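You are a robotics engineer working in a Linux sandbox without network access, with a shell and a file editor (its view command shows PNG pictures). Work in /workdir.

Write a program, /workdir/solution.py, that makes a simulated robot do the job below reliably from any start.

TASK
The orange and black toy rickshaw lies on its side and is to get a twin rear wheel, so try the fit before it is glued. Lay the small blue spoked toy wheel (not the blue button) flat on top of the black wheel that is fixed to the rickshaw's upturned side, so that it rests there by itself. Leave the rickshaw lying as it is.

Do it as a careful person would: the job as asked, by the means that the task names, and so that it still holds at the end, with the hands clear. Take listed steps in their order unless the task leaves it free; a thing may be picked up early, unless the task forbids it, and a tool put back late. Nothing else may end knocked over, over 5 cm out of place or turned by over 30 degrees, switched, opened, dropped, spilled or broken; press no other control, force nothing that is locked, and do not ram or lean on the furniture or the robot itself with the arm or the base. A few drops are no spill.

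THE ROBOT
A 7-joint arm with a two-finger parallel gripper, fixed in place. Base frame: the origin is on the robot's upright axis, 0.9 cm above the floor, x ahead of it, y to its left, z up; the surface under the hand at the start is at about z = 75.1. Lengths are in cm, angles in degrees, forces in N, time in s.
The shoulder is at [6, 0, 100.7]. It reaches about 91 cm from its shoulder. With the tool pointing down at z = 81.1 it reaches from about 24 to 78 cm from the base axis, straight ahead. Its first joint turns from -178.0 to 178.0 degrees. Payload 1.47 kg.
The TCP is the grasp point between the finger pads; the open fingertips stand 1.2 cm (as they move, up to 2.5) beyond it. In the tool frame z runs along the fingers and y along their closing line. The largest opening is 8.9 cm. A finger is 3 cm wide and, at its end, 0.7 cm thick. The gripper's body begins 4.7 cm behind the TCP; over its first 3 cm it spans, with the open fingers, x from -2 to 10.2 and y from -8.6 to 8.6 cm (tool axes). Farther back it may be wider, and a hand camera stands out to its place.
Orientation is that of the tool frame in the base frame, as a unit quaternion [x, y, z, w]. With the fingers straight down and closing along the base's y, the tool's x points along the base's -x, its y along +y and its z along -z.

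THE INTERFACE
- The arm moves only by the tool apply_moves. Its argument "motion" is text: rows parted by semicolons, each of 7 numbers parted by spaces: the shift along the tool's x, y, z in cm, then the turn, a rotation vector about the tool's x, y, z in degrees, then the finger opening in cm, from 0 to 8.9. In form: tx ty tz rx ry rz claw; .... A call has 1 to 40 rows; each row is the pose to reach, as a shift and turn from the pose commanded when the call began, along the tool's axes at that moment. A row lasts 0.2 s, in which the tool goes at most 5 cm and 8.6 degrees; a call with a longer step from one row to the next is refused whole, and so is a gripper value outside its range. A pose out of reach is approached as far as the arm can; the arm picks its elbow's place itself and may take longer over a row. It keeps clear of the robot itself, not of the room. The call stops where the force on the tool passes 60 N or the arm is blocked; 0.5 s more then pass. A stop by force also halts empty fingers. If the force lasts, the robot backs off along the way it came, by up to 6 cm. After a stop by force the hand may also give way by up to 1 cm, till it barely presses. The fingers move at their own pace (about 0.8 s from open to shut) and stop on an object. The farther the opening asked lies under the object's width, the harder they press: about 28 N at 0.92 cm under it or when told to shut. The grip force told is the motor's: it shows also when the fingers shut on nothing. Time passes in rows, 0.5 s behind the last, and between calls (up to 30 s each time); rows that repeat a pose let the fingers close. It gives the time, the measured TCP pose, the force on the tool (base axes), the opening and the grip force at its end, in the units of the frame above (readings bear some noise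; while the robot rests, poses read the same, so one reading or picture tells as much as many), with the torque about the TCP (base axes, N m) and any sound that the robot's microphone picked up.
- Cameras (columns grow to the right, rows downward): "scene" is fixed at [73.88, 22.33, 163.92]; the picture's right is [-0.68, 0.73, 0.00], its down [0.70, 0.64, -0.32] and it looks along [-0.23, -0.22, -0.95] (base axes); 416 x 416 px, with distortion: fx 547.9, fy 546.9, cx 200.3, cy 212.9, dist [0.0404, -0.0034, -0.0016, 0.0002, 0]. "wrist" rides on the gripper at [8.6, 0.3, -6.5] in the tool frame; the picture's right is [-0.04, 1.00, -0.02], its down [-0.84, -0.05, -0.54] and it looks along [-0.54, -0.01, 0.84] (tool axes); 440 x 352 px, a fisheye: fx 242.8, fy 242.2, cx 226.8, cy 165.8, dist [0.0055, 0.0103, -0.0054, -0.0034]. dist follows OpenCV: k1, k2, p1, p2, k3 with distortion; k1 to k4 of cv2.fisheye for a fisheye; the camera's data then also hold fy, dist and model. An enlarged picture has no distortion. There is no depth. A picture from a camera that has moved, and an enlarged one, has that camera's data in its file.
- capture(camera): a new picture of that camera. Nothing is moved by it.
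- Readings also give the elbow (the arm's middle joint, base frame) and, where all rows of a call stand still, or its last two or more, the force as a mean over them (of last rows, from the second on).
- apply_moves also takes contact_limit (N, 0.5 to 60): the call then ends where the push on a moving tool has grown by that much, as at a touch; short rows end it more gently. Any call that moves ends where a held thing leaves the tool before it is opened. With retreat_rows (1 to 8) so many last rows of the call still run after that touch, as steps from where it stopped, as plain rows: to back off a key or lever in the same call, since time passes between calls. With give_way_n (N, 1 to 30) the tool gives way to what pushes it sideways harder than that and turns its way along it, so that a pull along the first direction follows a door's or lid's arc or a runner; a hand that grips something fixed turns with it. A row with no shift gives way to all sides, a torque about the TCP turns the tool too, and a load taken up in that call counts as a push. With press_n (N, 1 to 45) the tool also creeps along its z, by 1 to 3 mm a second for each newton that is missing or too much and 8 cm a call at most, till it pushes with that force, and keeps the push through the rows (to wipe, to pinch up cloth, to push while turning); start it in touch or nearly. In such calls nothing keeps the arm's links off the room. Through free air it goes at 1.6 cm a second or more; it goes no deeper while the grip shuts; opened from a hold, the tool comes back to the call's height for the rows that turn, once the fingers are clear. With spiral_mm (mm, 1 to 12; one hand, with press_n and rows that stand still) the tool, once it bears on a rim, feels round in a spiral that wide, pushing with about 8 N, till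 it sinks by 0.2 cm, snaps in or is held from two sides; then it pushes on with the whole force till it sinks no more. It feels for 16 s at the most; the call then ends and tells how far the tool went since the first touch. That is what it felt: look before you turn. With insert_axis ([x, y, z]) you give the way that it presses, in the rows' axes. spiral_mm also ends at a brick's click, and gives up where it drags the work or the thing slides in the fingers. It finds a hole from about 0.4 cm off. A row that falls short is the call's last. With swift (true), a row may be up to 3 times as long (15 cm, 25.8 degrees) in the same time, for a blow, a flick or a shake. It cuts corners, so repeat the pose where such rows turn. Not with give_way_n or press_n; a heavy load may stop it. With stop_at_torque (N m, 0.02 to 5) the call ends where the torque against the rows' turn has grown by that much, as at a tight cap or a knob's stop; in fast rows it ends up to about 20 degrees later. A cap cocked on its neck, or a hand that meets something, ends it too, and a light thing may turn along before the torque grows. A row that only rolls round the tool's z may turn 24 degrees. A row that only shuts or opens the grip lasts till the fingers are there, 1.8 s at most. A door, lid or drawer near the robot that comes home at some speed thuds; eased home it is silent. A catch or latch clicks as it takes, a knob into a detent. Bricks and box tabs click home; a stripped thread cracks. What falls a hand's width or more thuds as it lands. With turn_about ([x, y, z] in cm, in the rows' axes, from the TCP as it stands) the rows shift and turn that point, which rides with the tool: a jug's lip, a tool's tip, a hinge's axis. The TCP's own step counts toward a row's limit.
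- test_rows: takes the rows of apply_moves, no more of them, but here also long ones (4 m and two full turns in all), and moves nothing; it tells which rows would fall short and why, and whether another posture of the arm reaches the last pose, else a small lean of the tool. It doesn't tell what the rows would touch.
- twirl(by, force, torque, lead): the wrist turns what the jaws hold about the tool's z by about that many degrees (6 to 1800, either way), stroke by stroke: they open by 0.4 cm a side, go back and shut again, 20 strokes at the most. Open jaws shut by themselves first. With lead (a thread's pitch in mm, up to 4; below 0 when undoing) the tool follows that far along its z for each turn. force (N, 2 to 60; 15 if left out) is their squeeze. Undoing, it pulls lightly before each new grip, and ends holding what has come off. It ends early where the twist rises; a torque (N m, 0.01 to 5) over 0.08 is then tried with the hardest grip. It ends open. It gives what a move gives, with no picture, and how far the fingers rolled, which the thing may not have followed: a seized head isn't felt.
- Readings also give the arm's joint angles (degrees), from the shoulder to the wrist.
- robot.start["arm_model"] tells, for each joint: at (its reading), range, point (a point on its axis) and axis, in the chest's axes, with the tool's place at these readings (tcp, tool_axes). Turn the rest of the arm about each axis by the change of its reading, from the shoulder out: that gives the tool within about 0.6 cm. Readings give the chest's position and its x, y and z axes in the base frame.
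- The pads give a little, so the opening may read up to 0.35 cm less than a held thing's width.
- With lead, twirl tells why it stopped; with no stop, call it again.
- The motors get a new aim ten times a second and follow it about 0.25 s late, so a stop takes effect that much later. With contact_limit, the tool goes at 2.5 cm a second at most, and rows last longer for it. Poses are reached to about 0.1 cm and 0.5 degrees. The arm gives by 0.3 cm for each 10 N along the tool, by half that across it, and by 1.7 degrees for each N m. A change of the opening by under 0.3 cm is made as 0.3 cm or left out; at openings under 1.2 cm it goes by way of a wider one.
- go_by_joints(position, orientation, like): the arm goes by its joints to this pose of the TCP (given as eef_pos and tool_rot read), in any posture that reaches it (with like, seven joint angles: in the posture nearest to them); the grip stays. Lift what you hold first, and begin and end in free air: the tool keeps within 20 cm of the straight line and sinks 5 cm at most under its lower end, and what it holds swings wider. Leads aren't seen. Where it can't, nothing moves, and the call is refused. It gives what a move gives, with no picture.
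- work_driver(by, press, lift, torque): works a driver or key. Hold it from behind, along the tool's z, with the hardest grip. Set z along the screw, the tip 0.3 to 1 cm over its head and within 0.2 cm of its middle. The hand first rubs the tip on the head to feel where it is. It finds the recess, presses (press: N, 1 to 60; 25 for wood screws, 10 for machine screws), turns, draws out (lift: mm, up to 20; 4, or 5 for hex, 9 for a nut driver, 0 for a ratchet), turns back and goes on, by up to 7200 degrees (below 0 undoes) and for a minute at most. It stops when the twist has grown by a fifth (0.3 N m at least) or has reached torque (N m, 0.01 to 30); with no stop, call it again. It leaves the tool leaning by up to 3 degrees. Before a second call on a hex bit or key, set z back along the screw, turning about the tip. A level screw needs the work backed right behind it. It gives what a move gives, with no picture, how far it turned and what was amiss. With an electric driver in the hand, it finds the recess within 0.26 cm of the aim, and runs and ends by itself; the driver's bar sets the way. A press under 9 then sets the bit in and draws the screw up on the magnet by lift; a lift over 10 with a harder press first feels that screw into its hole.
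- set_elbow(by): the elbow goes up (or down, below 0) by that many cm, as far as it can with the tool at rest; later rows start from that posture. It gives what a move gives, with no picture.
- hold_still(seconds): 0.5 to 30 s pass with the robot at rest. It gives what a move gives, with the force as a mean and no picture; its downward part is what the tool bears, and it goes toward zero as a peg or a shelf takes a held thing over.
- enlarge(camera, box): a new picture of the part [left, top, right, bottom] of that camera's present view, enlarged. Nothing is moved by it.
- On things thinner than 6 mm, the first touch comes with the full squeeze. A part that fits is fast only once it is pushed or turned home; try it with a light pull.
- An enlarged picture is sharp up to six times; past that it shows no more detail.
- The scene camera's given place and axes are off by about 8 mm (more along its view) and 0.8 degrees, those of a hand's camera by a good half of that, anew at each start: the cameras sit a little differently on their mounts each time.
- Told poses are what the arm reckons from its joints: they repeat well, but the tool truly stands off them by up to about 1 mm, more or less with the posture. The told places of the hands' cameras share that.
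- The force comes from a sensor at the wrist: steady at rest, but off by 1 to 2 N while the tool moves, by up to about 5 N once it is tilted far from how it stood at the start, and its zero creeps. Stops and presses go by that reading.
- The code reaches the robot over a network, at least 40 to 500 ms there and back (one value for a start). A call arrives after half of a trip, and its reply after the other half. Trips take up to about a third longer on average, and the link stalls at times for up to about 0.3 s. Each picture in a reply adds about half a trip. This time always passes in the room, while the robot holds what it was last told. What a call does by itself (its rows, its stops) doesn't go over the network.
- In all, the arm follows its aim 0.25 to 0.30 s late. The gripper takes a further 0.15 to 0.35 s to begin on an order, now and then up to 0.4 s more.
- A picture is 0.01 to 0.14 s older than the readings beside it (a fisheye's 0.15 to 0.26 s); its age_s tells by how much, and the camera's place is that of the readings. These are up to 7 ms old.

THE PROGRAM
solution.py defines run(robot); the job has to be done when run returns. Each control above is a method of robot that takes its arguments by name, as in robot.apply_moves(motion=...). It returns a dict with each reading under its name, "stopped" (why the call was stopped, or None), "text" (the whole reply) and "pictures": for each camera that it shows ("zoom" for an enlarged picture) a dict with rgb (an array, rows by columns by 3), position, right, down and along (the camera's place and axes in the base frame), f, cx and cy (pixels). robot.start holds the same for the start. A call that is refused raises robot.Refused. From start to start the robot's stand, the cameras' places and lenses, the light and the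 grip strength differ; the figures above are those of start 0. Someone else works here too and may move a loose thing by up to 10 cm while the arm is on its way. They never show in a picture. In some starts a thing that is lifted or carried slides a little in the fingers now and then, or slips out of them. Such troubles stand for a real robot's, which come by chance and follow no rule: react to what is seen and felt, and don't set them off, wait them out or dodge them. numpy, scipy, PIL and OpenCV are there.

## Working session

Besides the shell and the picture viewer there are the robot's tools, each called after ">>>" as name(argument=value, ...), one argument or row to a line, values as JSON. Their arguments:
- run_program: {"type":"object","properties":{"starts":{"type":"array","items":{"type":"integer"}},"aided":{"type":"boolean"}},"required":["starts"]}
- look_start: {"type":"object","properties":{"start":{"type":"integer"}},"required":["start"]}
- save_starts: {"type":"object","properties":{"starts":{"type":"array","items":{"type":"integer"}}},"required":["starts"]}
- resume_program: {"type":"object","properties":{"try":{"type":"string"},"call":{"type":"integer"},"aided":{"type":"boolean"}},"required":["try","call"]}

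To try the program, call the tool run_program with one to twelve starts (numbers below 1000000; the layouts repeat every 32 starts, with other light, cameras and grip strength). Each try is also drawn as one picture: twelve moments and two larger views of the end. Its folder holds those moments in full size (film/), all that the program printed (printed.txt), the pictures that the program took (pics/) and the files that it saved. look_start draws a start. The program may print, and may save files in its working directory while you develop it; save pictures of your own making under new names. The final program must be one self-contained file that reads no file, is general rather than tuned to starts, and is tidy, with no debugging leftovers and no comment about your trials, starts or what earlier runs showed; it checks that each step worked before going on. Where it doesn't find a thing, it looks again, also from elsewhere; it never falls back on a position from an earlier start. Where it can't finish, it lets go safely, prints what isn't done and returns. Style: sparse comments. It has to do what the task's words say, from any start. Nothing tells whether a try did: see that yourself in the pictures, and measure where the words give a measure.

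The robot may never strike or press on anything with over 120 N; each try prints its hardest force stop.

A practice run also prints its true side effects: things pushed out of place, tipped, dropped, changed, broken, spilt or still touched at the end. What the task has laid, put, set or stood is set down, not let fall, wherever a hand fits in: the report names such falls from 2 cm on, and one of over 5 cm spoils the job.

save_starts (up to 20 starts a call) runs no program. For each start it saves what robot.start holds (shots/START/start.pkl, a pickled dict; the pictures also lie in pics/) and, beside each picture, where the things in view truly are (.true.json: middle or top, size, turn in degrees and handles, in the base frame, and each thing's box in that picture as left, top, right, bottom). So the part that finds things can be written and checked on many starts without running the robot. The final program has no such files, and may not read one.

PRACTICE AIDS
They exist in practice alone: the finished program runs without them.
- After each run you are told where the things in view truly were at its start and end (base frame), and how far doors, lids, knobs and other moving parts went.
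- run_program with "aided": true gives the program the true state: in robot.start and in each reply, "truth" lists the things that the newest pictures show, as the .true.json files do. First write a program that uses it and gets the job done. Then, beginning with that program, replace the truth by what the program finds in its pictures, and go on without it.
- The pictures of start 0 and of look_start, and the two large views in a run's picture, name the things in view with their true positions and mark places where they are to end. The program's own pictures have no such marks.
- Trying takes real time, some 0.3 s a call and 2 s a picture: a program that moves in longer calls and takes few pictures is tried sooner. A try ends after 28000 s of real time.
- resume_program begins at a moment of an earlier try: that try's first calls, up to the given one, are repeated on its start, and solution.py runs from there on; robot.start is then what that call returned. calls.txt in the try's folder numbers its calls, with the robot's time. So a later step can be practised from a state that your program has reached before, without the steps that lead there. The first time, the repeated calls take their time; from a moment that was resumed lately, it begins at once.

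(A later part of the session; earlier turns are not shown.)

```bash
cd /workdir && cat vis.py
```

```text
"""Lay the blue spoked toy wheel flat on the black wheel of the rickshaw that lies on its side."""
from functools import partial

import cv2
import numpy as np
from scipy import ndimage, signal
from scipy.optimize import least_squares
from scipy.spatial.transform import Rotation

UP = np.array([0.0, 0.0, 1.0])
SHOULDER = np.array([6.0, 0.0, 100.7])
ROUGH_TABLE = 76.0                # only aims the first looks; heights are measured
WHEEL_R, WHEEL_T = 0.85, 0.55
SPOKE_DEPTH = 0.33                # the spokes lie this far under the wheel's face
RICKSHAW_H = 5.0
TIP_Z, TIP_X = 2.55, 1.55         # corner of a nearly shut fingertip, tool frame
OPEN, SHUT = 2.7, 0.7
CARRY = 1.2                       # height at which the wheel crosses the free table


def unit(v):
    return v / np.linalg.norm(v, axis=-1, keepdims=True)


def turn(rotvec):
    return Rotation.from_rotvec(rotvec).as_matrix()


def level_distance(a, b):
    return float(np.hypot(a[0] - b[0], a[1] - b[1]))


def at_height(place, z):
    return np.array([place[0], place[1], z])


class View:
    """A picture with its camera; shift and twist correct the told camera pose (base axes)."""

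    def __init__(self, picture, shift=(0, 0, 0), twist=(0, 0, 0)):
        self.rgb = np.asarray(picture["rgb"], np.float32)
        self.pos = np.asarray(picture["position"], float) + shift
        self.axes = turn(twist) @ np.column_stack([picture[k] for k in ("right", "down", "along")])
        self.focal = np.array([picture["f"], picture.get("fy") or picture["f"]])
        self.middle = np.array([picture["cx"], picture["cy"]])
        self.size = np.array(self.rgb.shape[1::-1])
        self.model = picture.get("model")
        self.dist = np.asarray(picture["dist"], float) if self.model else None

    def project(self, points):
        c = (np.asarray(points, float) - self.pos) @ self.axes
        if self.model == "fisheye":
            r = np.maximum(np.hypot(c[..., :1], c[..., 1:2]), 1e-9)
            a = np.arctan2(r, c[..., 2:])
            bend = np.polyval([*self.dist[::-1], 1], np.minimum(a, 1.3) ** 2)
            return c[..., :2] / r * a * bend * self.focal + self.middle
        xy = c[..., :2] / np.maximum(c[..., 2:], 1e-3)
        if self.model:
            r2 = np.minimum((xy ** 2).sum(-1, keepdims=True), 1.0)
            xy = xy * (1 + self.dist[0] * r2 + self.dist[1] * r2 ** 2)
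        return xy * self.focal + self.middle

    def ray(self, pixels):
        xy = (np.asarray(pixels, float) - self.middle) / self.focal
        seen = r = np.maximum(np.linalg.norm(xy, axis=-1, keepdims=True), 1e-9)
        if self.model:
            terms = self.dist[:4] if self.model == "fisheye" else self.dist[:2]
            for _ in range(6):
                r = seen / np.polyval([*terms[::-1], 1], r ** 2)
        angle = r if self.model == "fisheye" else np.arctan(r)
        return np.concatenate([xy / seen * np.sin(angle), np.cos(angle)], -1) @ self.axes.T

    def on_level(self, pixels, z):
        d = self.ray(pixels)
        return self.pos + d * (z - self.pos[2]) / np.minimum(d[..., 2:], -1e-3)

    def shows(self, point, margin=4):
        pixel = self.project(point)
        return bool(np.all(pixel > margin) and np.all(pixel < self.size - margin))

    def plan(self, centre, half, step):
        """The level square round centre as seen from above, and the place of each of its pixels."""
        span = np.arange(-half, half + step / 2, step)
        x, y = np.meshgrid(span, span)
        places = centre + np.stack([x, y, 0 * x], -1)
        pixels = self.project(places).astype(np.float32)
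        stride = np.linalg.norm(np.diff(pixels[len(span) // 2], axis=0), axis=1).mean()
        source = cv2.GaussianBlur(self.rgb, (0, 0), max(0.3, 0.45 * stride))
        return cv2.remap(source, pixels, None, cv2.INTER_LINEAR, borderMode=cv2.BORDER_REPLICATE), places


def balanced(rgb):
    """The picture with the colour cast of its bright, dull parts (table, paper) taken out."""
    pixels = rgb[::3, ::3].reshape(-1, 3)
    top = pixels.max(1)
    dull = (pixels.min(1) > 0.55 * top) & (top < 250) & (top > 0.4 * np.percentile(top, 90))
    if dull.sum() < 50:
        return rgb
    cast = np.median(pixels[dull] / pixels[dull].mean(1, keepdims=True), axis=0)
    return rgb / cast


def blueness(rgb):
    return np.log((rgb[..., 2] + 6) / (np.maximum(rgb[..., 0], rgb[..., 1]) + 6))


def blobs(mask, least):
    """The pixels (column, row) of each patch of the mask."""
    labels, _ = ndimage.label(mask, np.ones((3, 3)))
    for number, box in enumerate(ndimage.find_objects(labels), 1):
        rows, columns = np.nonzero(labels[box] == number)
        if len(rows) >= least:
            yield np.column_stack([columns + box[1].start, rows + box[0].start])


def surroundings(shape, pixels, near, far):
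    """Mask of what lies between near and far pixels from a patch."""
    outside = np.ones(shape[:2], np.uint8)
    outside[pixels[:, 1], pixels[:, 0]] = 0
    gap = cv2.distanceTransform(outside, cv2.DIST_L2, 3)
    return (gap > near) & (gap < max(far, near + 2))


def coloured_share(pixels):
    return np.mean(pixels.min(1) + 10 < 0.55 * (pixels.max(1) + 10))


def blue_spots(view, table):
    """Blue patches of about the wheel's size, as (score, place)."""
    rgb = balanced(view.rgb)
    blue = blueness(cv2.GaussianBlur(rgb, (0, 0), 0.8))
    found = []
    for pixels in blobs(blue > 0.17, 8):
        place = view.on_level(pixels.mean(0), table + WHEEL_T / 2)
        distance = np.linalg.norm(place - view.pos)
        narrow, wide = 4 * distance * np.sqrt(np.abs(np.linalg.eigvalsh(np.cov(view.ray(pixels).T))[1:]))
        strength = np.percentile(blue[pixels[:, 1], pixels[:, 0]], 75)
        if 1.0 < wide < 3.2 and narrow > 0.25 * wide and strength > 0.22:
            misfit = np.log(wide / (2 * WHEEL_R)) / 0.3
            clutter = coloured_share(rgb[surroundings(rgb.shape, pixels, 2, 2.5 * view.focal[0] / distance)])
            found.append((min(2 * strength, 1) / (1 + misfit ** 2) / (1 + 20 * clutter), place))
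    return found


def orange_mask(rgb):
    hue, saturation, value = cv2.split(cv2.cvtColor(cv2.GaussianBlur(rgb, (0, 0), 0.8), cv2.COLOR_RGB2HSV))
    return (hue > 19) & (hue < 40) & (saturation > 0.68) & (value > 40)


def orange_bodies(view, table):
    """Orange patches of about the rickshaw's size with black beside them, as (score, place)."""
    rgb = balanced(view.rgb)
    value = rgb.max(2)
    dark = value < 0.3 * np.percentile(value, 75)
    found = []
    for pixels in blobs(ndimage.binary_closing(orange_mask(rgb), iterations=2), 25):
        place = view.on_level(pixels.mean(0), table + 0.7 * RICKSHAW_H)
        scale = view.focal[0] / np.linalg.norm(place - view.pos)
        area = len(pixels) / scale ** 2
        if not 4 < area < 70:
            continue
        beside = surroundings(rgb.shape, pixels, 0.5 * scale, 3.0 * scale)
        black = dark[beside].sum() / scale ** 2
        if black > 3:
            found.append((min(area / 12, 1) * min(black / 12, 1) / (1 + 20 * coloured_share(rgb[beside])), place))
    return found


def spokes(view, centre, half, blue=False):
    """The best six-spoked wheel, black or blue, within half cm of centre and on its level: (score, place)."""
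    step, pad = 0.03, 25
    image, places = view.plan(centre, half + pad * step, step)
    places = places[pad:-pad, pad:-pad]
    image = cv2.GaussianBlur(image, (0, 0), 0.8).astype(float)
    tone = 5 * blueness(image) if blue else np.sqrt(image.mean(2) + 2)
    span = np.arange(-pad, pad + 1) * step
    x, y = np.meshgrid(span, span)
    radius, angle = np.hypot(x, y), np.arctan2(y, x)
    ring = np.clip((0.15 - np.abs(radius - 0.37)) / 0.06, 0, 1)
    waves = []
    for sector in np.arange(6) * np.pi / 3:
        weight = ring * np.maximum(np.cos(angle - sector) - 0.7, 0)
        weight /= weight.sum()
        kernel = weight * np.exp(6j * angle)
        mean, square, wave = (signal.fftconvolve(a, k, "valid")
                              for a, k in ((tone, weight), (tone ** 2, weight), (tone, kernel)))
        waves.append((wave - mean * kernel.sum()) * np.sqrt(2 / (np.abs(square - mean ** 2) + 0.01)))
    whole = np.mean(waves, 0)
    strength = np.abs(whole)
    weakest = np.real(np.array(waves) * np.conj(whole)).min(0) / (strength + 1e-9)
    score = (strength + weakest) / 2 * (np.linalg.norm(places - centre, axis=-1) < half)
    if not blue:
        tyre = np.abs(radius - 0.68) < 0.07
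        shade = signal.fftconvolve(image.mean(2), tyre / tyre.sum(), "valid") / (np.percentile(view.rgb, 85) + 1)
        score *= np.clip((0.6 - shade) / 0.15, 0, 1)
    best = np.unravel_index(score.argmax(), score.shape)
    weight = np.maximum(strength - 0.7 * strength[best], 0) + 1e-9
    weight *= np.linalg.norm(places - places[best], axis=-1) < 0.15
    return score[best], np.tensordot(weight, places, 2) / weight.sum()


AROUND = np.linspace(0, 2 * np.pi, 48, endpoint=False)
NORMALS = np.column_stack([np.cos(AROUND), np.sin(AROUND)])
TYRE = np.vstack([np.column_stack([WHEEL_R * r * NORMALS, np.full(len(NORMALS), WHEEL_T * z)])
                  for r, z in ((0.86, -0.5), (1.0, -0.28), (1.0, 0.28), (0.86, 0.5))])


def outline_of(view, centre, scale):
    """For each of NORMALS, the outermost pixel of a wheel that lies flat at centre."""
    pixels = view.project(centre + scale * TYRE)
    return pixels[(pixels @ NORMALS.T).argmax(0)]


def flat_blue_wheel(view, guess, scale, within, leeway):
    """Match a flat blue wheel's outline within so many cm of guess, its size free by leeway: (score, centre)."""
    rgb = cv2.GaussianBlur(balanced(view.rgb), (0, 0), 1.3)
    blue = blueness(rgb)
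    slope = np.stack(np.gradient(np.log(rgb[..., :2].mean(2) + 6) - 2 * blue)[::-1], -1)
    slope /= np.linalg.norm(slope, axis=-1, keepdims=True) + 0.04
    distance = np.linalg.norm(guess - view.pos)
    per_cm = view.focal[0] / distance
    grid = np.stack(np.meshgrid(*map(np.arange, view.size)), -1)
    weight = np.clip(cv2.blur(blue, (int(1.3 * per_cm),) * 2) / 0.15, 0, 1)
    weight *= np.linalg.norm(grid - view.project(guess), axis=-1) < within * per_cm
    shape = outline_of(view, guess, scale) - view.project(guess)
    pad = int(np.abs(shape).max() * np.exp(leeway)) + 2
    if pad > view.size.min():
        return 0.0, guess
    slope = np.pad(slope, ((pad, pad), (pad, pad), (0, 0)))
    best = (0.0, guess)
    for size in np.exp(np.arange(-leeway, leeway + 1e-6, 0.02)):
        score = weight * sum(slope[v:v + view.size[1], u:u + view.size[0]] @ normal for (u, v), normal
                             in zip(np.rint(size * shape).astype(int) + pad, NORMALS.astype(np.float32)))
        peak = np.unravel_index(score.argmax(), score.shape)
        if score[peak] / len(NORMALS) > best[0]:
            best = (score[peak] / len(NORMALS), view.pos + view.ray(grid[peak]) * distance / size)
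    score, centre = best

    lines = outline_of(view, centre, scale)[:, None] + np.arange(-4, 4.1, 0.25)[:, None] * NORMALS[:, None]
    profile = cv2.remap(rgb, lines.astype(np.float32), None, cv2.INTER_CUBIC, borderMode=cv2.BORDER_REPLICATE)
    change = np.gradient(ndimage.gaussian_filter1d(profile, 2, axis=1, mode="nearest"), axis=1)
    edge = lines[np.arange(len(lines)), (change @ [1, 1, -1.6]).argmax(1)]
    fit = least_squares(lambda at: ((outline_of(view, at, scale) - edge) * NORMALS).sum(1), centre, loss="cauchy")
    return score, fit.x


def upright_blue_wheel(view, guess):
    """Centre and axle direction of a blue wheel that stands on its rim, seen from above, or None."""
    step = 0.04
    image, places = view.plan(guess, 3.5, step)
    for pixels in blobs(ndimage.binary_closing(blueness(balanced(image)) > 0.25, iterations=4), 200):
        middle, sides, angle = cv2.minAreaRect(pixels.astype(np.float32))
        if 1.3 < step * max(sides) < 2.2 and step * min(sides) < 1.3:
            angle = np.radians(angle + 90 * (sides[0] > sides[1]))
            return places[int(middle[1]), int(middle[0])], np.array([np.cos(angle), np.sin(angle), 0])
    return None


def clutter_round(view, centre):
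    """Places round the wheel, seen from above, where something dark or coloured lies."""
    image, places = view.plan(centre, 4.5, 0.1)
    image = balanced(image)
    value = image.max(2)
    odd = (value < 0.45 * np.percentile(value, 85)) | (image.min(2) < 0.5 * value)
    odd &= np.linalg.norm(places - centre, axis=-1) > 1.3 * WHEEL_R
    return places[ndimage.binary_opening(odd, np.ones((3, 3)))]


def likeness(before, after, centre):
    """Correlation of two pictures round the wheel, the wheel itself left out."""
    tones = []
    for view in (before, after):
        image, places = view.plan(centre, 2.0, 0.1)
        tone = cv2.GaussianBlur(np.log(image.mean(2) + 10), (0, 0), 1.0)
        tones.append(tone[np.linalg.norm(places - centre, axis=-1) > 1.4 * WHEEL_R])
    return np.corrcoef(tones)[0, 1]
```

```bash
cd /workdir && cat act.py && cat dev.py build.sh summ.py
```

```text
def bearing(place):
    return np.degrees(np.arctan2(place[1] - SHOULDER[1], place[0] - SHOULDER[0]))


def attitude(heading, lean):
    """Fingers down, the camera on the side of heading, the fingertips swung that way by lean."""
    return Rotation.from_euler("ZYX", [heading, -lean, 180], degrees=True).as_matrix()


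def seat(lean):
    """Where the wheel's centre belongs in the tool frame while it and the fingertips stand on one level."""
    a = np.radians(lean)
    inset = np.clip(0.08 / max(np.tan(a), 1e-3), 0.42, 1.2)
    return np.array([-TIP_X, 0, TIP_Z]) + attitude(0, lean).T @ [inset, 0, WHEEL_T / 2]


class Setback(Exception):
    """A step did not work; the job can be taken up again."""


class Stuck(Exception):
    """The job can't be finished."""


class Arm:
    def __init__(self, robot):
        self.robot = robot
        self.grip = min(robot.start["gripper_width"], 8.9)
        self.mount = np.zeros(6)   # shift and twist of the wrist camera off its told pose, tool frame
        self.note(robot.start)
        self.lens = View(robot.start["pictures"]["wrist"])
        self.eye = self.rot.T @ (self.lens.pos - self.pos)
        self.eye_axes = self.rot.T @ self.lens.axes

    def note(self, reply):
        self.pos = np.array(reply["eef_pos"], float)
        self.rot = Rotation.from_quat(reply["tool_rot"]).as_matrix()
        self.width = reply["gripper_width"]
        self.push = reply["ft_force"][2]
        return reply["stopped"]

    def rows(self, position, rotation=None, stride=3.5, rest=1):
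        shift = self.rot.T @ (position - self.pos)
        twist = np.zeros(3) if rotation is None else Rotation.from_matrix(self.rot.T @ rotation).as_rotvec(degrees=True)
        count = int(np.clip(np.ceil(max(np.linalg.norm(shift) / stride, np.linalg.norm(twist) / 8)), 1, 37))
        shares = [*((np.arange(count) + 0.5) / count), *[1] * (1 + rest)]
        return "; ".join(" ".join(f"{v:.3f}" for v in (*(s * shift), *(s * twist), self.grip)) for s in shares)

    def reaches(self, position, rotation):
        return "fall short" not in self.robot.test_rows(motion=self.rows(position, rotation, rest=0))["text"]

    def move(self, position, rotation=None, stride=3.5):
        """Tells whether the tool got there."""
        stopped = self.note(self.robot.apply_moves(motion=self.rows(position, rotation, stride)))
        return not stopped and np.linalg.norm(self.pos - position) < 1.0

    def rise_to(self, z, stride=2.0):
        if self.pos[2] < z - 0.3:
            self.move(np.array([*self.pos[:2], z]), stride=stride)

    def swing(self, position, rotation):
        """Go by the joints, into the posture with the elbow up and the wrist unwound."""
        self.note(self.robot.go_by_joints(position=position.tolist(),
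                                          orientation=Rotation.from_matrix(rotation).as_quat().tolist(),
                                          like=[float(bearing(position)), 0, 0, 120, 0, 30, 0]))

    def feel_down(self, depth, limit, stride):
        """Sink until something is touched; tells whether it was."""
        motion = self.rows(self.pos - depth * UP, stride=stride)
        return bool(self.note(self.robot.apply_moves(motion=motion, contact_limit=limit)))

        self.grip = opening
        self.note(self.robot.apply_moves(motion=self.rows(self.pos, rest=2)))

    def corrected(self, picture):
        return View(picture, self.rot @ self.mount[:3], self.rot @ self.mount[3:])

    def views(self):
        wrist, scene = (self.robot.capture(camera=name)["pictures"][name] for name in ("wrist", "scene"))
        return self.corrected(wrist), View(scene)

    def close_up(self, place, half):
        """An enlarged wrist picture of what lies within half cm of place."""
        lens = self.lens
        lens.pos, lens.axes = self.pos + self.rot @ self.eye, self.rot @ self.eye_axes
        reach = int(np.clip(half * lens.focal[0] / np.linalg.norm(place - lens.pos), 37, 110))
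        u, v = np.clip(lens.project(place), reach, lens.size - reach).astype(int).tolist()
        reply = self.robot.enlarge(camera="wrist", box=[u - reach, v - reach, u + reach, v + reach])
        return self.corrected(reply["pictures"]["zoom"])

    def told(self, view, point):
        """The sight line to a point as the uncorrected camera gives it."""
        return self.rot, view.pos - self.rot @ self.mount[:3], turn(-self.rot @ self.mount[3:]) @ (point - view.pos)

    def crossing(self, sights):
        """The point nearest to all the sight lines, and how far the worst one misses it."""
        origins = np.array([pos + rot @ self.mount[:3] for rot, pos, _ in sights])
        lines = [turn(rot @ self.mount[3:]) @ unit(line) for rot, _, line in sights]
        across = np.array([np.eye(3) - np.outer(line, line) for line in lines])
        point = np.linalg.lstsq(across.sum(0), np.einsum("nij,nj->i", across, origins), rcond=None)[0]
        return point, np.linalg.norm(np.einsum("nij,nj->ni", across, point - origins), axis=1).max()


class Job:
    def __init__(self, robot):
        self.arm = Arm(robot)
        self.table = ROUGH_TABLE
        self.calibrated = False
        self.scale = 1.0           # the blue wheel's size against WHEEL_R
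        self.blue = None           # centre of the blue wheel, where last seen lying
        self.black = None          # middle of the black wheel's upper face
        self.held = None           # centre of the gripped wheel, tool frame
        self.gripped = None        # the same as it was when the fingers shut
        self.home = None           # where the blue wheel first lay
        self.blue_sights, self.black_sights = [], []
        self.clutter = np.zeros((0, 3))
        self.blocked = []          # headings at which the fingers did not get down
        self.lean = 0.0
        wrist, scene = (View(robot.start["pictures"][name]) for name in ("wrist", "scene"))
        hints = self.hints(orange_bodies, (wrist, scene), 0.3) or self.hints(blue_spots, (wrist, scene), 0.3)
        self.ahead = bearing(hints[0] if hints else scene.on_level(scene.middle, self.table))

    # Finding things

    def hints(self, finder, views, least):
        found = sorted((hint for view in views for hint in finder(view, self.table)), key=lambda hint: -hint[0])
        return [place for score, place in found if score > least and 15 < level_distance(place, SHOULDER) < 93]

    def survey(self, swing=0):
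        heading = self.ahead + swing
        self.arm.grip = 8.9
        self.arm.rise_to(self.table + 14)
        position = SHOULDER + 50 * attitude(heading, 0)[:, 0]
        self.arm.swing(at_height(position, self.table + 26), attitude(heading, 48))

    def search(self, finder, inspect, name):
        """Inspect the likeliest places, as seen from here and then from other standpoints."""
        tried = []
        standpoints = [lambda: None, *(partial(self.survey, swing) for swing in (0, 35, -35))]
        if self.black is not None:
            standpoints.insert(2, partial(self.look_down_on, self.black, 26))
        for least in (0.3, 0.04):
            for go in standpoints:
                go()
                for _ in range(3):
                    fresh = [place for place in self.hints(finder, self.arm.views(), least)
                             if sum(level_distance(place, old) < 2.5 for old in tried) < 2]
                    if not fresh:
                        break
                    tried.append(fresh[0])
                    if inspect(fresh[0]):
                        return
        raise Stuck(f"{name} was not found")

    def look_down_on(self, place, height, side=0.0):
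        """Bring the wrist camera that high over a place."""
        arm = self.arm
        lean = np.interp(level_distance(place, SHOULDER), [25, 45, 75, 90], [12, 20, 28, 45])
        rotation = attitude(bearing(place), lean)
        position = place + height * UP + side * rotation[:, 1] - rotation @ arm.eye
        arm.rise_to(min(position[2], self.table + 10))
        arm.move(position, rotation)

    def inspect_rickshaw(self, place):
        arm = self.arm
        place = at_height(place, self.table + RICKSHAW_H - SPOKE_DEPTH)
        self.look_down_on(place, 22)
        view = arm.close_up(place, 7.5)
        rows, columns = np.nonzero(ndimage.binary_opening(orange_mask(balanced(view.rgb)), iterations=3))
        if len(rows) < 500:
            return False
        score, guess = spokes(view, view.on_level([np.median(columns), np.median(rows)], place[2]), 7.5)
        #DBG print('  rickshaw spokes %.2f' % score, guess)
        if score < 0.5:
            return False
        sights = []
        for side in (-4.5, 4.5):
            self.look_down_on(guess, 19, side)
            view = arm.close_up(guess, 2.5)
            score, point = spokes(view, guess, 1.6)
            #DBG print('  spokes %.2f' % score, point)
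            if score < 0.5:
                return False
            sights.append(arm.told(view, point))
        point, miss = arm.crossing(sights)
        #DBG print('  black', point + SPOKE_DEPTH * UP, 'miss %.3f' % miss)
        if miss > 0.15 or abs(point[2] - place[2]) > 2.4:
            return False
        self.black, self.black_sights, self.ahead = point + SPOKE_DEPTH * UP, sights, bearing(point)
        return True

    def inspect_blue(self, place):
        for _ in range(3):
            self.look_down_on(place, 21)
            view = self.arm.close_up(place, 4.5)
            score, centre = flat_blue_wheel(view, place, self.scale, 3.6, 0.3)
            spoked, _ = spokes(view, centre + 0.1 * UP, 0.3, blue=True)
            #DBG print('  inspect blue %.2f spokes %.2f' % (score, spoked), centre)
            if score > 0.55 and spoked > 0.45:
                if self.calibrated and centre[2] < self.table + 1.6:
                    centre = view.on_level(view.project(centre), self.table + WHEEL_T / 2)
                self.blue, self.clutter = centre, clutter_round(view, centre)
                return True
            upright = upright_blue_wheel(view, at_height(place, self.table + WHEEL_R))
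            if upright is None or not self.calibrated:
                return False
            place = self.topple(*upright)
        return False

    def find_black(self):
        self.search(orange_bodies, self.inspect_rickshaw, "the rickshaw's black wheel")

    def find_blue(self):
        if self.blue is None or not self.inspect_blue(self.blue):
            self.search(blue_spots, self.inspect_blue, "the blue spoked wheel")

    def sight_blue(self, within=1.2):
        """Look again at the lying blue wheel and update its place on its level."""
        view = self.arm.close_up(self.blue, within + 1.1)
        score, centre = flat_blue_wheel(view, self.blue, self.scale, within, 0.02)
        #DBG print('  blue %.2f' % score, centre)
        if score < 0.42:
            self.blue = None
            raise Setback("the blue wheel is no longer where it was seen")
        self.blue = view.on_level(view.project(centre), self.blue[2])
        self.blue_sights.append(self.arm.told(view, centre))
        return view

    # Learning where the wrist camera truly sits

    def fit_mount(self, height=None):
        """Fit the camera's mounting and the blue wheel's place to its sightings, and to its felt height if known."""
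        def error(x):
            parts = [x[:3] / 0.4, x[3:6] / 0.008, [(x[6] - 1) / 0.06, 0 if height is None else (x[9] - height) / 0.03]]
            for rot, pos, line in self.blue_sights:
                line = x[6] * turn(rot @ x[3:6]) @ line
                miss = pos + rot @ x[:3] + line - x[7:]
                parts.append((miss - 0.88 * (miss @ unit(line)) * unit(line)) / 0.04)
            return np.concatenate(parts)

        fit = least_squares(error, [0, 0, 0, 0, 0, 0, 1, *self.blue], loss="soft_l1", f_scale=1.5)
        #DBG print('  mount', fit.x[:3], np.degrees(fit.x[3:6]), 'scale %.3f' % fit.x[6], fit.x[7:], 'worst %.2f' % np.abs(fit.fun).max())
        if np.abs(fit.fun).max() > 6:
            raise Setback("the views of the blue wheel disagree")
        self.arm.mount, self.scale, self.blue = fit.x[:6], fit.x[6], fit.x[7:]
        self.table = self.blue[2] - WHEEL_T / 2
        self.black = self.arm.crossing(self.black_sights)[0] + SPOKE_DEPTH * UP

    def calibrate(self):
        self.blue_sights = []
        for swing, lean, back in ((0, 20, 7), (65, self.lean, 0), (-65, self.lean, 0), (0, self.lean, -1)):
            heading = bearing(self.blue) + swing
            self.arm.move(self.blue + 8.5 * UP - back * attitude(heading, 0)[:, 0], attitude(heading, lean))
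            self.sight_blue(1.6)
        self.fit_mount()

    # Taking the wheel

    def least_lean(self, place, swing=0.0, least=0.0):
        """The least lean at which the fingertips reach a place with some room to spare, or None."""
        beyond = place + 1.0 * attitude(bearing(place), 0)[:, 0] + 3 * UP
        for lean in np.arange(max(least, 2 * (level_distance(place, SHOULDER) - 71)), 46, 2.0):
            rotation = attitude(bearing(place) + swing, lean)
            if self.arm.reaches(beyond - rotation @ seat(lean), rotation):
                return lean
        return None

    def topple(self, centre, axle):
        """Tip a wheel that stands on its rim over onto its face; gives where it should lie then."""
        arm = self.arm
        axle = axle if axle @ (centre - self.black) > 0 else -axle
        square = (np.degrees(np.arctan2(axle[1], axle[0])) - bearing(centre)) % 180 - 90
        for swing in (square, square / 2, 0):
            lean = self.least_lean(centre, swing)
            if lean is not None:
                break
        else:
            raise Stuck("the blue wheel has rolled out of reach")
        rotation = attitude(bearing(centre) + swing, lean)
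        tips = np.array([(x, y, TIP_Z) for x in (-TIP_X, TIP_X) for y in (-0.75, 0.75)]) @ rotation.T
        run_up = ((tips - tips.mean(0)) @ axle).max() + 0.9
        start = at_height(centre - tips.mean(0) - run_up * axle, self.table + 0.7 - tips[:, 2].min())
        arm.grip = 0.0
        arm.move(start + 6 * UP, rotation)
        if not arm.feel_down(6, 2.0, 0.3):
            arm.move(arm.pos + 1.3 * axle, stride=0.2)
        arm.rise_to(self.table + 10)
        return at_height(centre + 1.2 * axle, self.table + WHEEL_T / 2)

    def choose_grasp(self):
        """The hand's attitude that leaves the fingers most room; it leans as the black wheel's distance needs."""
        def crowding(swing):
            x, y, _ = ((self.clutter - self.blue) @ attitude(bearing(self.blue) + swing, 0)).T
            covered = np.sum((x > -1.3) & (x < 3.1) & (np.abs(y) < 3.0))
            return covered / 100 + abs(swing) / 90 + 50 * self.blocked.count(swing)

        for swing in sorted(range(-90, 91, 30), key=crowding):
            lean = self.least_lean(self.blue, swing, self.lean)
            if lean is not None:
                self.lean = lean
                return swing
        raise Stuck("the blue wheel is out of reach")

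    def pick(self):
        arm = self.arm
        swing = self.choose_grasp()
        rotation, spot = attitude(bearing(self.blue) + swing, self.lean), seat(self.lean)
        raised = self.blue[2] > self.table + 1.6
        if raised:
            self.cross_blue()
        arm.grip = OPEN
        arm.move(at_height(self.blue, max(self.table + 6.5, self.blue[2] + 2)) - rotation @ spot, rotation)
        self.sight_blue()
        for _ in range(3):
            target = self.blue - arm.rot @ spot
            arm.move(at_height(target, arm.pos[2] if len(self.clutter) else target[2] + 1.3), stride=1.5)
            touched = arm.feel_down(arm.pos[2] - target[2] + (-0.15 if raised else 1.0), 2.0, 0.12)
            self.sight_blue()
            off = self.blue - arm.pos - arm.rot @ spot
            #DBG print('  touch', touched, 'off', off)
            if not (touched or raised) or abs(off[2]) > (0.3 if self.calibrated else 1.0):
                self.blocked.append(swing)
                raise Setback("the fingers did not come down beside the wheel")
            if not self.calibrated:
                self.fit_mount(self.blue[2] - off[2])
                self.calibrated = True
            off = arm.rot.T @ (self.blue - arm.pos) - spot
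            #DBG print('  seat off', off)
            if abs(off[0]) < 0.14 and abs(off[1]) < 0.3:
                break
            arm.move(arm.pos + 0.8 * UP, stride=0.5)
        arm.set_grip(SHUT)
        if abs(arm.width - 2 * WHEEL_R * self.scale) > 0.35:
            arm.set_grip(OPEN)
            raise Setback("the fingers did not take the wheel")
        self.held = self.gripped = arm.rot.T @ (self.blue - arm.pos) * [1, 0, 1]
        self.blocked = []
        arm.move(arm.pos + CARRY * UP, stride=0.5)
        self.see_held()

    # Carrying and laying

    def feel_held(self):
        if self.arm.width < 2 * WHEEL_R * self.scale - 0.38:
            self.held = self.blue = None
            self.arm.note(self.arm.robot.hold_still(seconds=2))
            raise Setback("the wheel has left the fingers")

    def see_held(self):
        """Measure how the wheel sits in the fingers; gives its centre in the base frame."""
        arm = self.arm
        self.feel_held()
        first = arm.pos + arm.rot @ self.gripped
        view = arm.close_up(first, 2.0)
        score, centre = flat_blue_wheel(view, first, self.scale, 0.8, 0.0)
        #DBG print('  held %.2f' % score, arm.rot.T @ (centre - arm.pos), 'level', arm.rot.T @ (view.on_level(view.project(centre), first[2]) - first))
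        if score < 0.35:
            raise Setback("the wheel does not sit flat in the fingers")
        # One view gives a line; of the points on it, the one nearest to a plain sag is taken.
        options = view.on_level(view.project(centre), first[2] - np.linspace(0, 0.3, 16)[:, None])
        centre = min(options, key=lambda point: level_distance(point, first))
        self.held = arm.rot.T @ (centre - arm.pos)
        return centre

    def carry(self, place, stride=1.2):
        rotation = attitude(bearing(place), self.lean)
        arrived = self.arm.move(place - rotation @ self.held, rotation, stride)
        self.feel_held()
        if not arrived:
            raise Setback("the hand did not get where it was sent")

    def lift_to(self, z):
        self.arm.rise_to(z - (self.arm.rot @ self.held)[2], 1.0)
        self.feel_held()

    def approach(self):
        """Carry the wheel low up to the rickshaw, raise it and sight the black wheel from right above."""
        arm = self.arm
        eye = attitude(0, self.lean) @ (arm.eye - self.held)
        back = np.clip(eye[0] - (eye[2] + 1.5) * np.tan(np.radians(max(15 - self.lean, 0))), 6, 7)
        station = self.black + 1.5 * UP - back * attitude(bearing(self.black), 0)[:, 0]
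        if not len(self.clutter) and level_distance(self.blue, SHOULDER) < level_distance(station, SHOULDER):
            self.carry(at_height(station, self.blue[2] + CARRY))
        self.lift_to(station[2])
        self.carry(station)
        view = arm.close_up(self.black, 2.3)
        score, point = spokes(view, self.black - SPOKE_DEPTH * UP, 1.2)
        #DBG print('  last spokes %.2f' % score, point + SPOKE_DEPTH * UP, 'before', self.black)
        if score < 0.5:
            self.black = None
            raise Setback("the black wheel is no longer where it was seen")
        self.black = point + SPOKE_DEPTH * UP
        return arm.pos, arm.rot, view

    def lay(self):
        arm = self.arm
        goal = self.black + WHEEL_T / 2 * UP
        self.carry(goal + UP)
        for _ in range(3):
            off = goal - self.see_held()
            for _ in range(4):
                arm.move(arm.pos + off + 0.6 * UP, stride=0.4)
                off = goal - self.see_held()
                if np.hypot(*off[:2]) < 0.09:
                    break
            free = arm.push
            touched = arm.feel_down(0.35 - off[2], 1.0, 0.04)
            off = goal - self.see_held()
            #DBG print('  laid', touched, 'off', off, 'push %.1f' % (arm.push - free))
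            if touched and np.hypot(*off[:2]) < 0.2 and abs(off[2]) < 0.35:
                break
            arm.move(arm.pos + 0.7 * UP, stride=0.3)
        else:
            self.black = None
            raise Setback("the wheel did not come to bear on the black wheel")
        # A pressed rickshaw rocks up against the fingers, which would drag it as they open.
        arm.move(arm.pos + 0.13 * UP)
        #DBG print('  unloaded %.1f' % (arm.push - free)); self.see_held()
        arm.set_grip(OPEN)
        self.held, self.blue = None, goal
        arm.move(arm.pos + 2.5 * UP, stride=0.6)

    def cross_blue(self):
        """Measure the place of a blue wheel that does not lie on the table."""
        for side in (-4.5, 4.5):
            self.look_down_on(self.blue, 19, side)
            self.sight_blue()
        self.blue, _ = self.arm.crossing(self.blue_sights[-2:])

    def check(self, position, rotation, before):
        """The rickshaw must look as it did before laying, with the blue wheel flat over the black one."""
        goal = self.black + WHEEL_T / 2 * UP
        self.arm.move(position + UP, rotation, 1.5)
        self.arm.move(position, stride=1.0)
        alike = likeness(before, self.sight_blue(), self.black)
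        self.cross_blue()
        #DBG print('  result', self.blue - goal, 'alike %.2f' % alike)
        if alike < 0.6 or level_distance(self.blue, goal) > 0.35 or abs(self.blue[2] - goal[2]) > 0.35:
            raise Setback("the blue wheel does not lie squarely on the black one")

    def put_back(self):
        """Set a wheel that is still held down on the table."""
        arm = self.arm
        if self.held is None:
            return
        try:
            if level_distance(arm.pos + arm.rot @ self.held, self.home) > 2:
                self.lift_to(self.table + RICKSHAW_H + 1.5)
                self.carry(at_height(self.home, self.table + RICKSHAW_H + 1.5))
            arm.feel_down((arm.pos + arm.rot @ self.held)[2] - self.table + 0.3, 2.0, 0.2)
        except Setback:
            if self.held is not None:
                raise Stuck("the hand is blocked with the wheel in it")
        arm.set_grip(OPEN)
        self.held = self.blue = None
        arm.move(arm.pos + 3 * UP, stride=1.0)

    def attempt(self):
        if self.black is None:
            self.find_black()
        self.lean = self.least_lean(self.black, least=4.0)
        #DBG print('  lean', self.lean)
        if self.lean is None:
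            raise Stuck("the black wheel is out of reach")
        self.find_blue()
        if not self.calibrated:
            self.home = self.blue
            self.calibrate()
        self.pick()
        last_look = self.approach()
        self.lay()
        self.check(*last_look)

    def do(self):
        self.survey()
        for _ in range(10):
            try:
                return self.attempt()
            except Setback as setback:
                print(f"Trying again: {setback}.")
                self.put_back()
        raise Stuck("too many tries failed")


def run(robot):
    job = Job(robot)
    try:
        job.do()
        print("Done: the blue wheel rests on the rickshaw's black wheel.")
    except (Stuck, robot.Refused) as reason:
        print(f"Not done: the blue wheel is not laid on the black wheel ({reason}).")
    try:
        job.put_back()
        job.arm.rise_to(job.table + 18)
    except robot.Refused as reason:
        print(f"The hand could not be taken clear ({reason}).")


_run = run
class _Spy:
    def __init__(self, robot):
        self._r = robot; self.start = robot.start; self.Refused = robot.Refused; self.last = None
    def __getattr__(self, name):
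        def call(**k):
            r = getattr(self._r, name)(**k)
            if 'eef_pos' in r and name != 'capture':
                self.pos = np.array(r['eef_pos'])
                print(name[:5], r['clock'], r['eef_pos'], 'F', r['ft_force'], 'w', r['gripper_width'], r['gripper_force'], str(r['stopped'] or '')[:70], [l for l in r['text'].split('\n') if 'sound' in l or 'heard' in l] or '')
            if name == 'enlarge' and 'truth' in r:
                print('  T', [(t['name'][4:6], t['centre'], t['tilt']) for t in r['truth'] if t['name'] in ('toy wheel', 'toy rickshaw')][:3])
            return r
        return call
def run(robot):
    import builtins, io
    np.set_printoptions(precision=2, suppress=True, linewidth=200)
    f = open('log.txt', 'w')
    def pr(*a):
        builtins.print(*a, file=f, flush=True)
        if str(a[0])[0].isupper() or str(a[0]).startswith('  result'): builtins.print(*a)
    _run.__globals__['print'] = pr
    _run(_Spy(robot))
cd /workdir
if [ "$1" = final ]; then cat vis.py act.py | grep -v '#DBG' > solution.py
else cat vis.py act.py dev.py | sed 's/#DBG //' > solution.py; fi
python3 -m py_compile solution.py
import sys,glob,re,numpy as np
for d in sorted(glob.glob(f'/workdir/runs/{sys.argv[1]}_*'),key=lambda d:int(re.findall(r'\d+',d)[-1])):
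    try:L=open(d+'/log.txt').read().split('\n')
    except Exception: print(d,'no log');continue
    g=lambda k:[l[len(k):].strip() for l in L if l.startswith(k)]
    mn=lambda k:min([float(x.split()[0]) for x in g(k)] or [9])
    T=[eval(x) for x in g('  T')]
    tr=''
    if T and len(T[-1])>1:
        k0=[t for t in T[0] if t[2] in(1,2,3)]
        tr='true %s tilt %s Kmoved %s'%(np.round(np.array(T[-1][0][1])-T[-1][1][1],1),T[-1][0][2],np.round(np.array(T[-1][1][1])-k0[0][1],1)[:2] if k0 else '')
    sq=lambda l:re.sub(r' +',' ',l[-1]) if l else ''
    print(d.split('_')[-1],'lean %.0f'%float((g('  lean') or [0])[-1]),'sc %.2f %.2f %.2f b %.2f h %.2f'%(mn('  rickshaw spokes'),mn('  spokes'),mn('  last spokes'),mn('  blue'),mn('  held')),'n',len(g('  touch')),len(g('  laid')),sq(g('  laid')),sq(g('  unloaded')),tr)
```

```bash
cd /workdir && cut -c1-170 runs/011_start3/log.txt | tail -62; ls runs/011_start3/pics | tail -30
```

```text
apply 16.8 [40.09, 8.87, 84.77] F [-0.5, 0.3, 0.4] w 8.88 0.1  
  T [('wh', [46.7, 10.6, 75.7], 0), ('wh', [76.9, 9.6, 80.2], 2), ('wh', [69.5, 0.8, 75.7], 0)]
  blue 0.93 [46.81 10.65 76.16]
apply 20.1 [46.82, 10.67, 84.76] F [-0.6, -0.1, 0.1] w 8.88 0.0  
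  T [('wh', [46.7, 10.6, 75.7], 0), ('wh', [76.9, 9.6, 80.2], 2), ('wh', [69.5, 0.8, 75.7], 0)]
  blue 0.90 [46.71 11.07 76.21]
apply 24.9 [46.68, 11.07, 84.77] F [-0.2, 0.1, -0.1] w 8.88 0.1  
  T [('wh', [46.7, 10.6, 75.7], 0), ('wh', [76.9, 9.6, 80.2], 2), ('wh', [69.5, 0.8, 75.7], 0)]
  blue 0.91 [46.89 10.34 76.26]
apply 28.2 [47.89, 10.58, 84.78] F [-0.2, -0.3, 0.1] w 8.88 0.1  
  T [('wh', [46.7, 10.6, 75.7], 0), ('wh', [76.9, 9.6, 80.2], 2), ('wh', [69.5, 0.8, 75.7], 0)]
  blue 0.90 [47.05 10.76 76.23]
  mount [-0.21 -0.04  0.02] [ 0.1  -0.04 -0.22] scale 1.024 [46.61 10.66 75.79] worst 0.58
apply 30.2 [46.76, 10.71, 84.34] F [-0.2, 0.0, 0.3] w 2.67 0.1  
  T [('wh', [46.7, 10.6, 75.7], 0), ('wh', [76.9, 9.6, 80.2], 2), ('wh', [69.5, 0.8, 75.7], 0)]
  blue 0.90 [46.67 10.68 75.9 ]
apply 32.5 [46.88, 10.77, 79.47] F [-0.3, -0.1, 0.2] w 2.67 0.0  
apply 36.2 [46.9, 10.73, 78.05] F [-0.4, 0.0, 0.5] w 2.67 0.1 stopped in row 15: the force on the tool changed by as much as was ask 
  T [('wh', [46.7, 10.6, 75.7], 0), ('wh', [76.9, 9.6, 80.2], 2), ('wh', [69.5, 0.8, 75.7], 0)]
  blue 0.70 [46.77 10.72 75.95]
  touch True off [-0.05  0.    0.12]
  mount [-0.26 -0.03  0.14] [ 0.13  0.04 -0.21] scale 1.019 [46.62 10.66 75.68] worst 0.64
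  seat off [-0.06 -0.01 -0.01]
apply 38.5 [46.9, 10.72, 78.06] F [-0.3, 0.0, 0.6] w 1.73 19.4  
apply 40.2 [46.87, 10.71, 79.21] F [0.0, 0.0, 0.3] w 1.73 19.6  
  T [('wh', [46.6, 10.6, 76.8], 0), ('wh', [76.9, 9.6, 80.2], 2), ('wh', [69.5, 0.8, 75.7], 0)]
  held 0.80 [-0.29 -0.05  2.18] level [-0.03 -0.03 -0.  ]
apply 45.8 [71.04, 9.0, 79.34] F [-0.4, 0.0, 0.2] w 1.73 20.5  
apply 48.1 [71.0, 9.01, 84.5] F [-0.4, 0.2, 0.0] w 1.73 19.6  
apply 49.5 [71.15, 8.95, 84.48] F [-0.4, 0.1, 0.4] w 1.73 20.1  
  T [('wh', [70.9, 8.8, 82.1], 0), ('wh', [76.9, 9.6, 80.2], 2), ('ri', [80.1, 12.1, 77.9], 90)]
  last spokes 0.88 [76.93  9.78 80.61] before [76.84  9.76 80.61]
apply 52.1 [77.14, 9.81, 84.21] F [-0.2, -0.1, 0.1] w 1.73 19.8  
  T [('wh', [76.8, 9.7, 81.8], 0), ('wh', [76.9, 9.6, 80.2], 2), ('ri', [80.1, 12.1, 77.9], 90)]
  held 0.61 [-0.32  0.01  2.17] level [-0.06  0.02 -0.  ]
apply 53.8 [77.31, 9.8, 83.88] F [-0.4, 0.2, -0.1] w 1.73 19.9  
  T [('wh', [77.0, 9.7, 81.5], 0), ('wh', [76.9, 9.6, 80.2], 2), ('ri', [80.1, 12.1, 77.9], 90)]
  held 0.59 [-0.4   0.    2.28] level [-0.03  0.01 -0.  ]
apply 57.5 [77.29, 9.77, 83.49] F [-0.6, -0.4, 0.3] w 1.73 20.1 stopped in row 14: the force on the tool changed by as much as was ask 
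  T [('wh', [77.0, 9.6, 81.1], 0), ('wh', [76.9, 9.6, 80.2], 2), ('ri', [80.1, 12.1, 77.9], 90)]
  held 0.57 [-0.26 -0.02  2.13] level [-0.04 -0.01 -0.  ]
  laid True off [-0.04  0.04 -0.22] push 0.4
apply 59.2 [77.32, 9.77, 83.64] F [-0.4, -0.1, 0.3] w 1.73 20.2  
  unloaded 0.4
  T [('wh', [77.0, 9.6, 81.2], 0), ('wh', [76.9, 9.6, 80.2], 2), ('ri', [80.1, 12.1, 77.9], 90)]
  held 0.60 [-0.29 -0.02  2.18] level [-0.02 -0.01 -0.  ]
apply 61.4 [77.32, 9.77, 83.62] F [-0.6, -0.3, 0.3] w 2.73 0.1  
apply 63.5 [77.3, 9.78, 86.1] F [-0.7, -0.2, 0.3] w 2.73 0.0  
apply 65.6 [71.11, 8.97, 85.44] F [-0.5, -0.2, -0.2] w 2.73 0.1  
apply 66.9 [71.23, 8.93, 84.5] F [-0.3, 0.1, 0.0] w 2.73 0.1  
  T [('wh', [77.3, 9.6, 80.7], 2), ('wh', [76.9, 9.6, 80.2], 2), ('ri', [80.1, 12.1, 77.9], 90)]
  blue 0.55 [77.29  9.78 80.73]
apply 68.6 [71.22, 8.93, 85.45] F [-0.5, 0.1, -0.2] w 2.73 0.0  
apply 70.3 [72.07, 13.26, 90.65] F [-0.6, -0.6, 0.4] w 2.73 0.0  
  T [('wh', [77.3, 9.6, 80.7], 2), ('wh', [76.9, 9.6, 80.2], 2), ('ri', [80.1, 12.1, 77.9], 90)]
  blue 0.71 [77.22  9.8  80.79]
apply 72.4 [73.31, 4.17, 90.71] F [-0.1, 0.1, 0.1] w 2.73 0.0  
  T [('wh', [77.3, 9.6, 80.7], 2), ('wh', [76.9, 9.6, 80.2], 2), ('wh', [70.6, 2.5, 75.7], 0)]
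  blue 0.69 [77.19  9.85 80.56]
  result [ 0.28  0.02 -0.1 ] alike 1.00
Done: the blue wheel rests on the rickshaw's black wheel.
apply 74.2 [73.3, 4.22, 93.37] F [-0.5, -0.4, 0.2] w 2.73 0.0  
018_zoom.json
018_zoom.png
020_zoom.json
020_zoom.png
023_zoom.json
023_zoom.png
025_zoom.json
025_zoom.png
029_zoom.json
029_zoom.png
033_zoom.json
033_zoom.png
036_zoom.json
036_zoom.png
041_zoom.json
041_zoom.png
044_zoom.json
044_zoom.png
046_zoom.json
046_zoom.png
049_zoom.json
049_zoom.png
051_zoom.json
051_zoom.png
057_zoom.json
057_zoom.png
061_zoom.json
061_zoom.png
063_zoom.json
063_zoom.png
```

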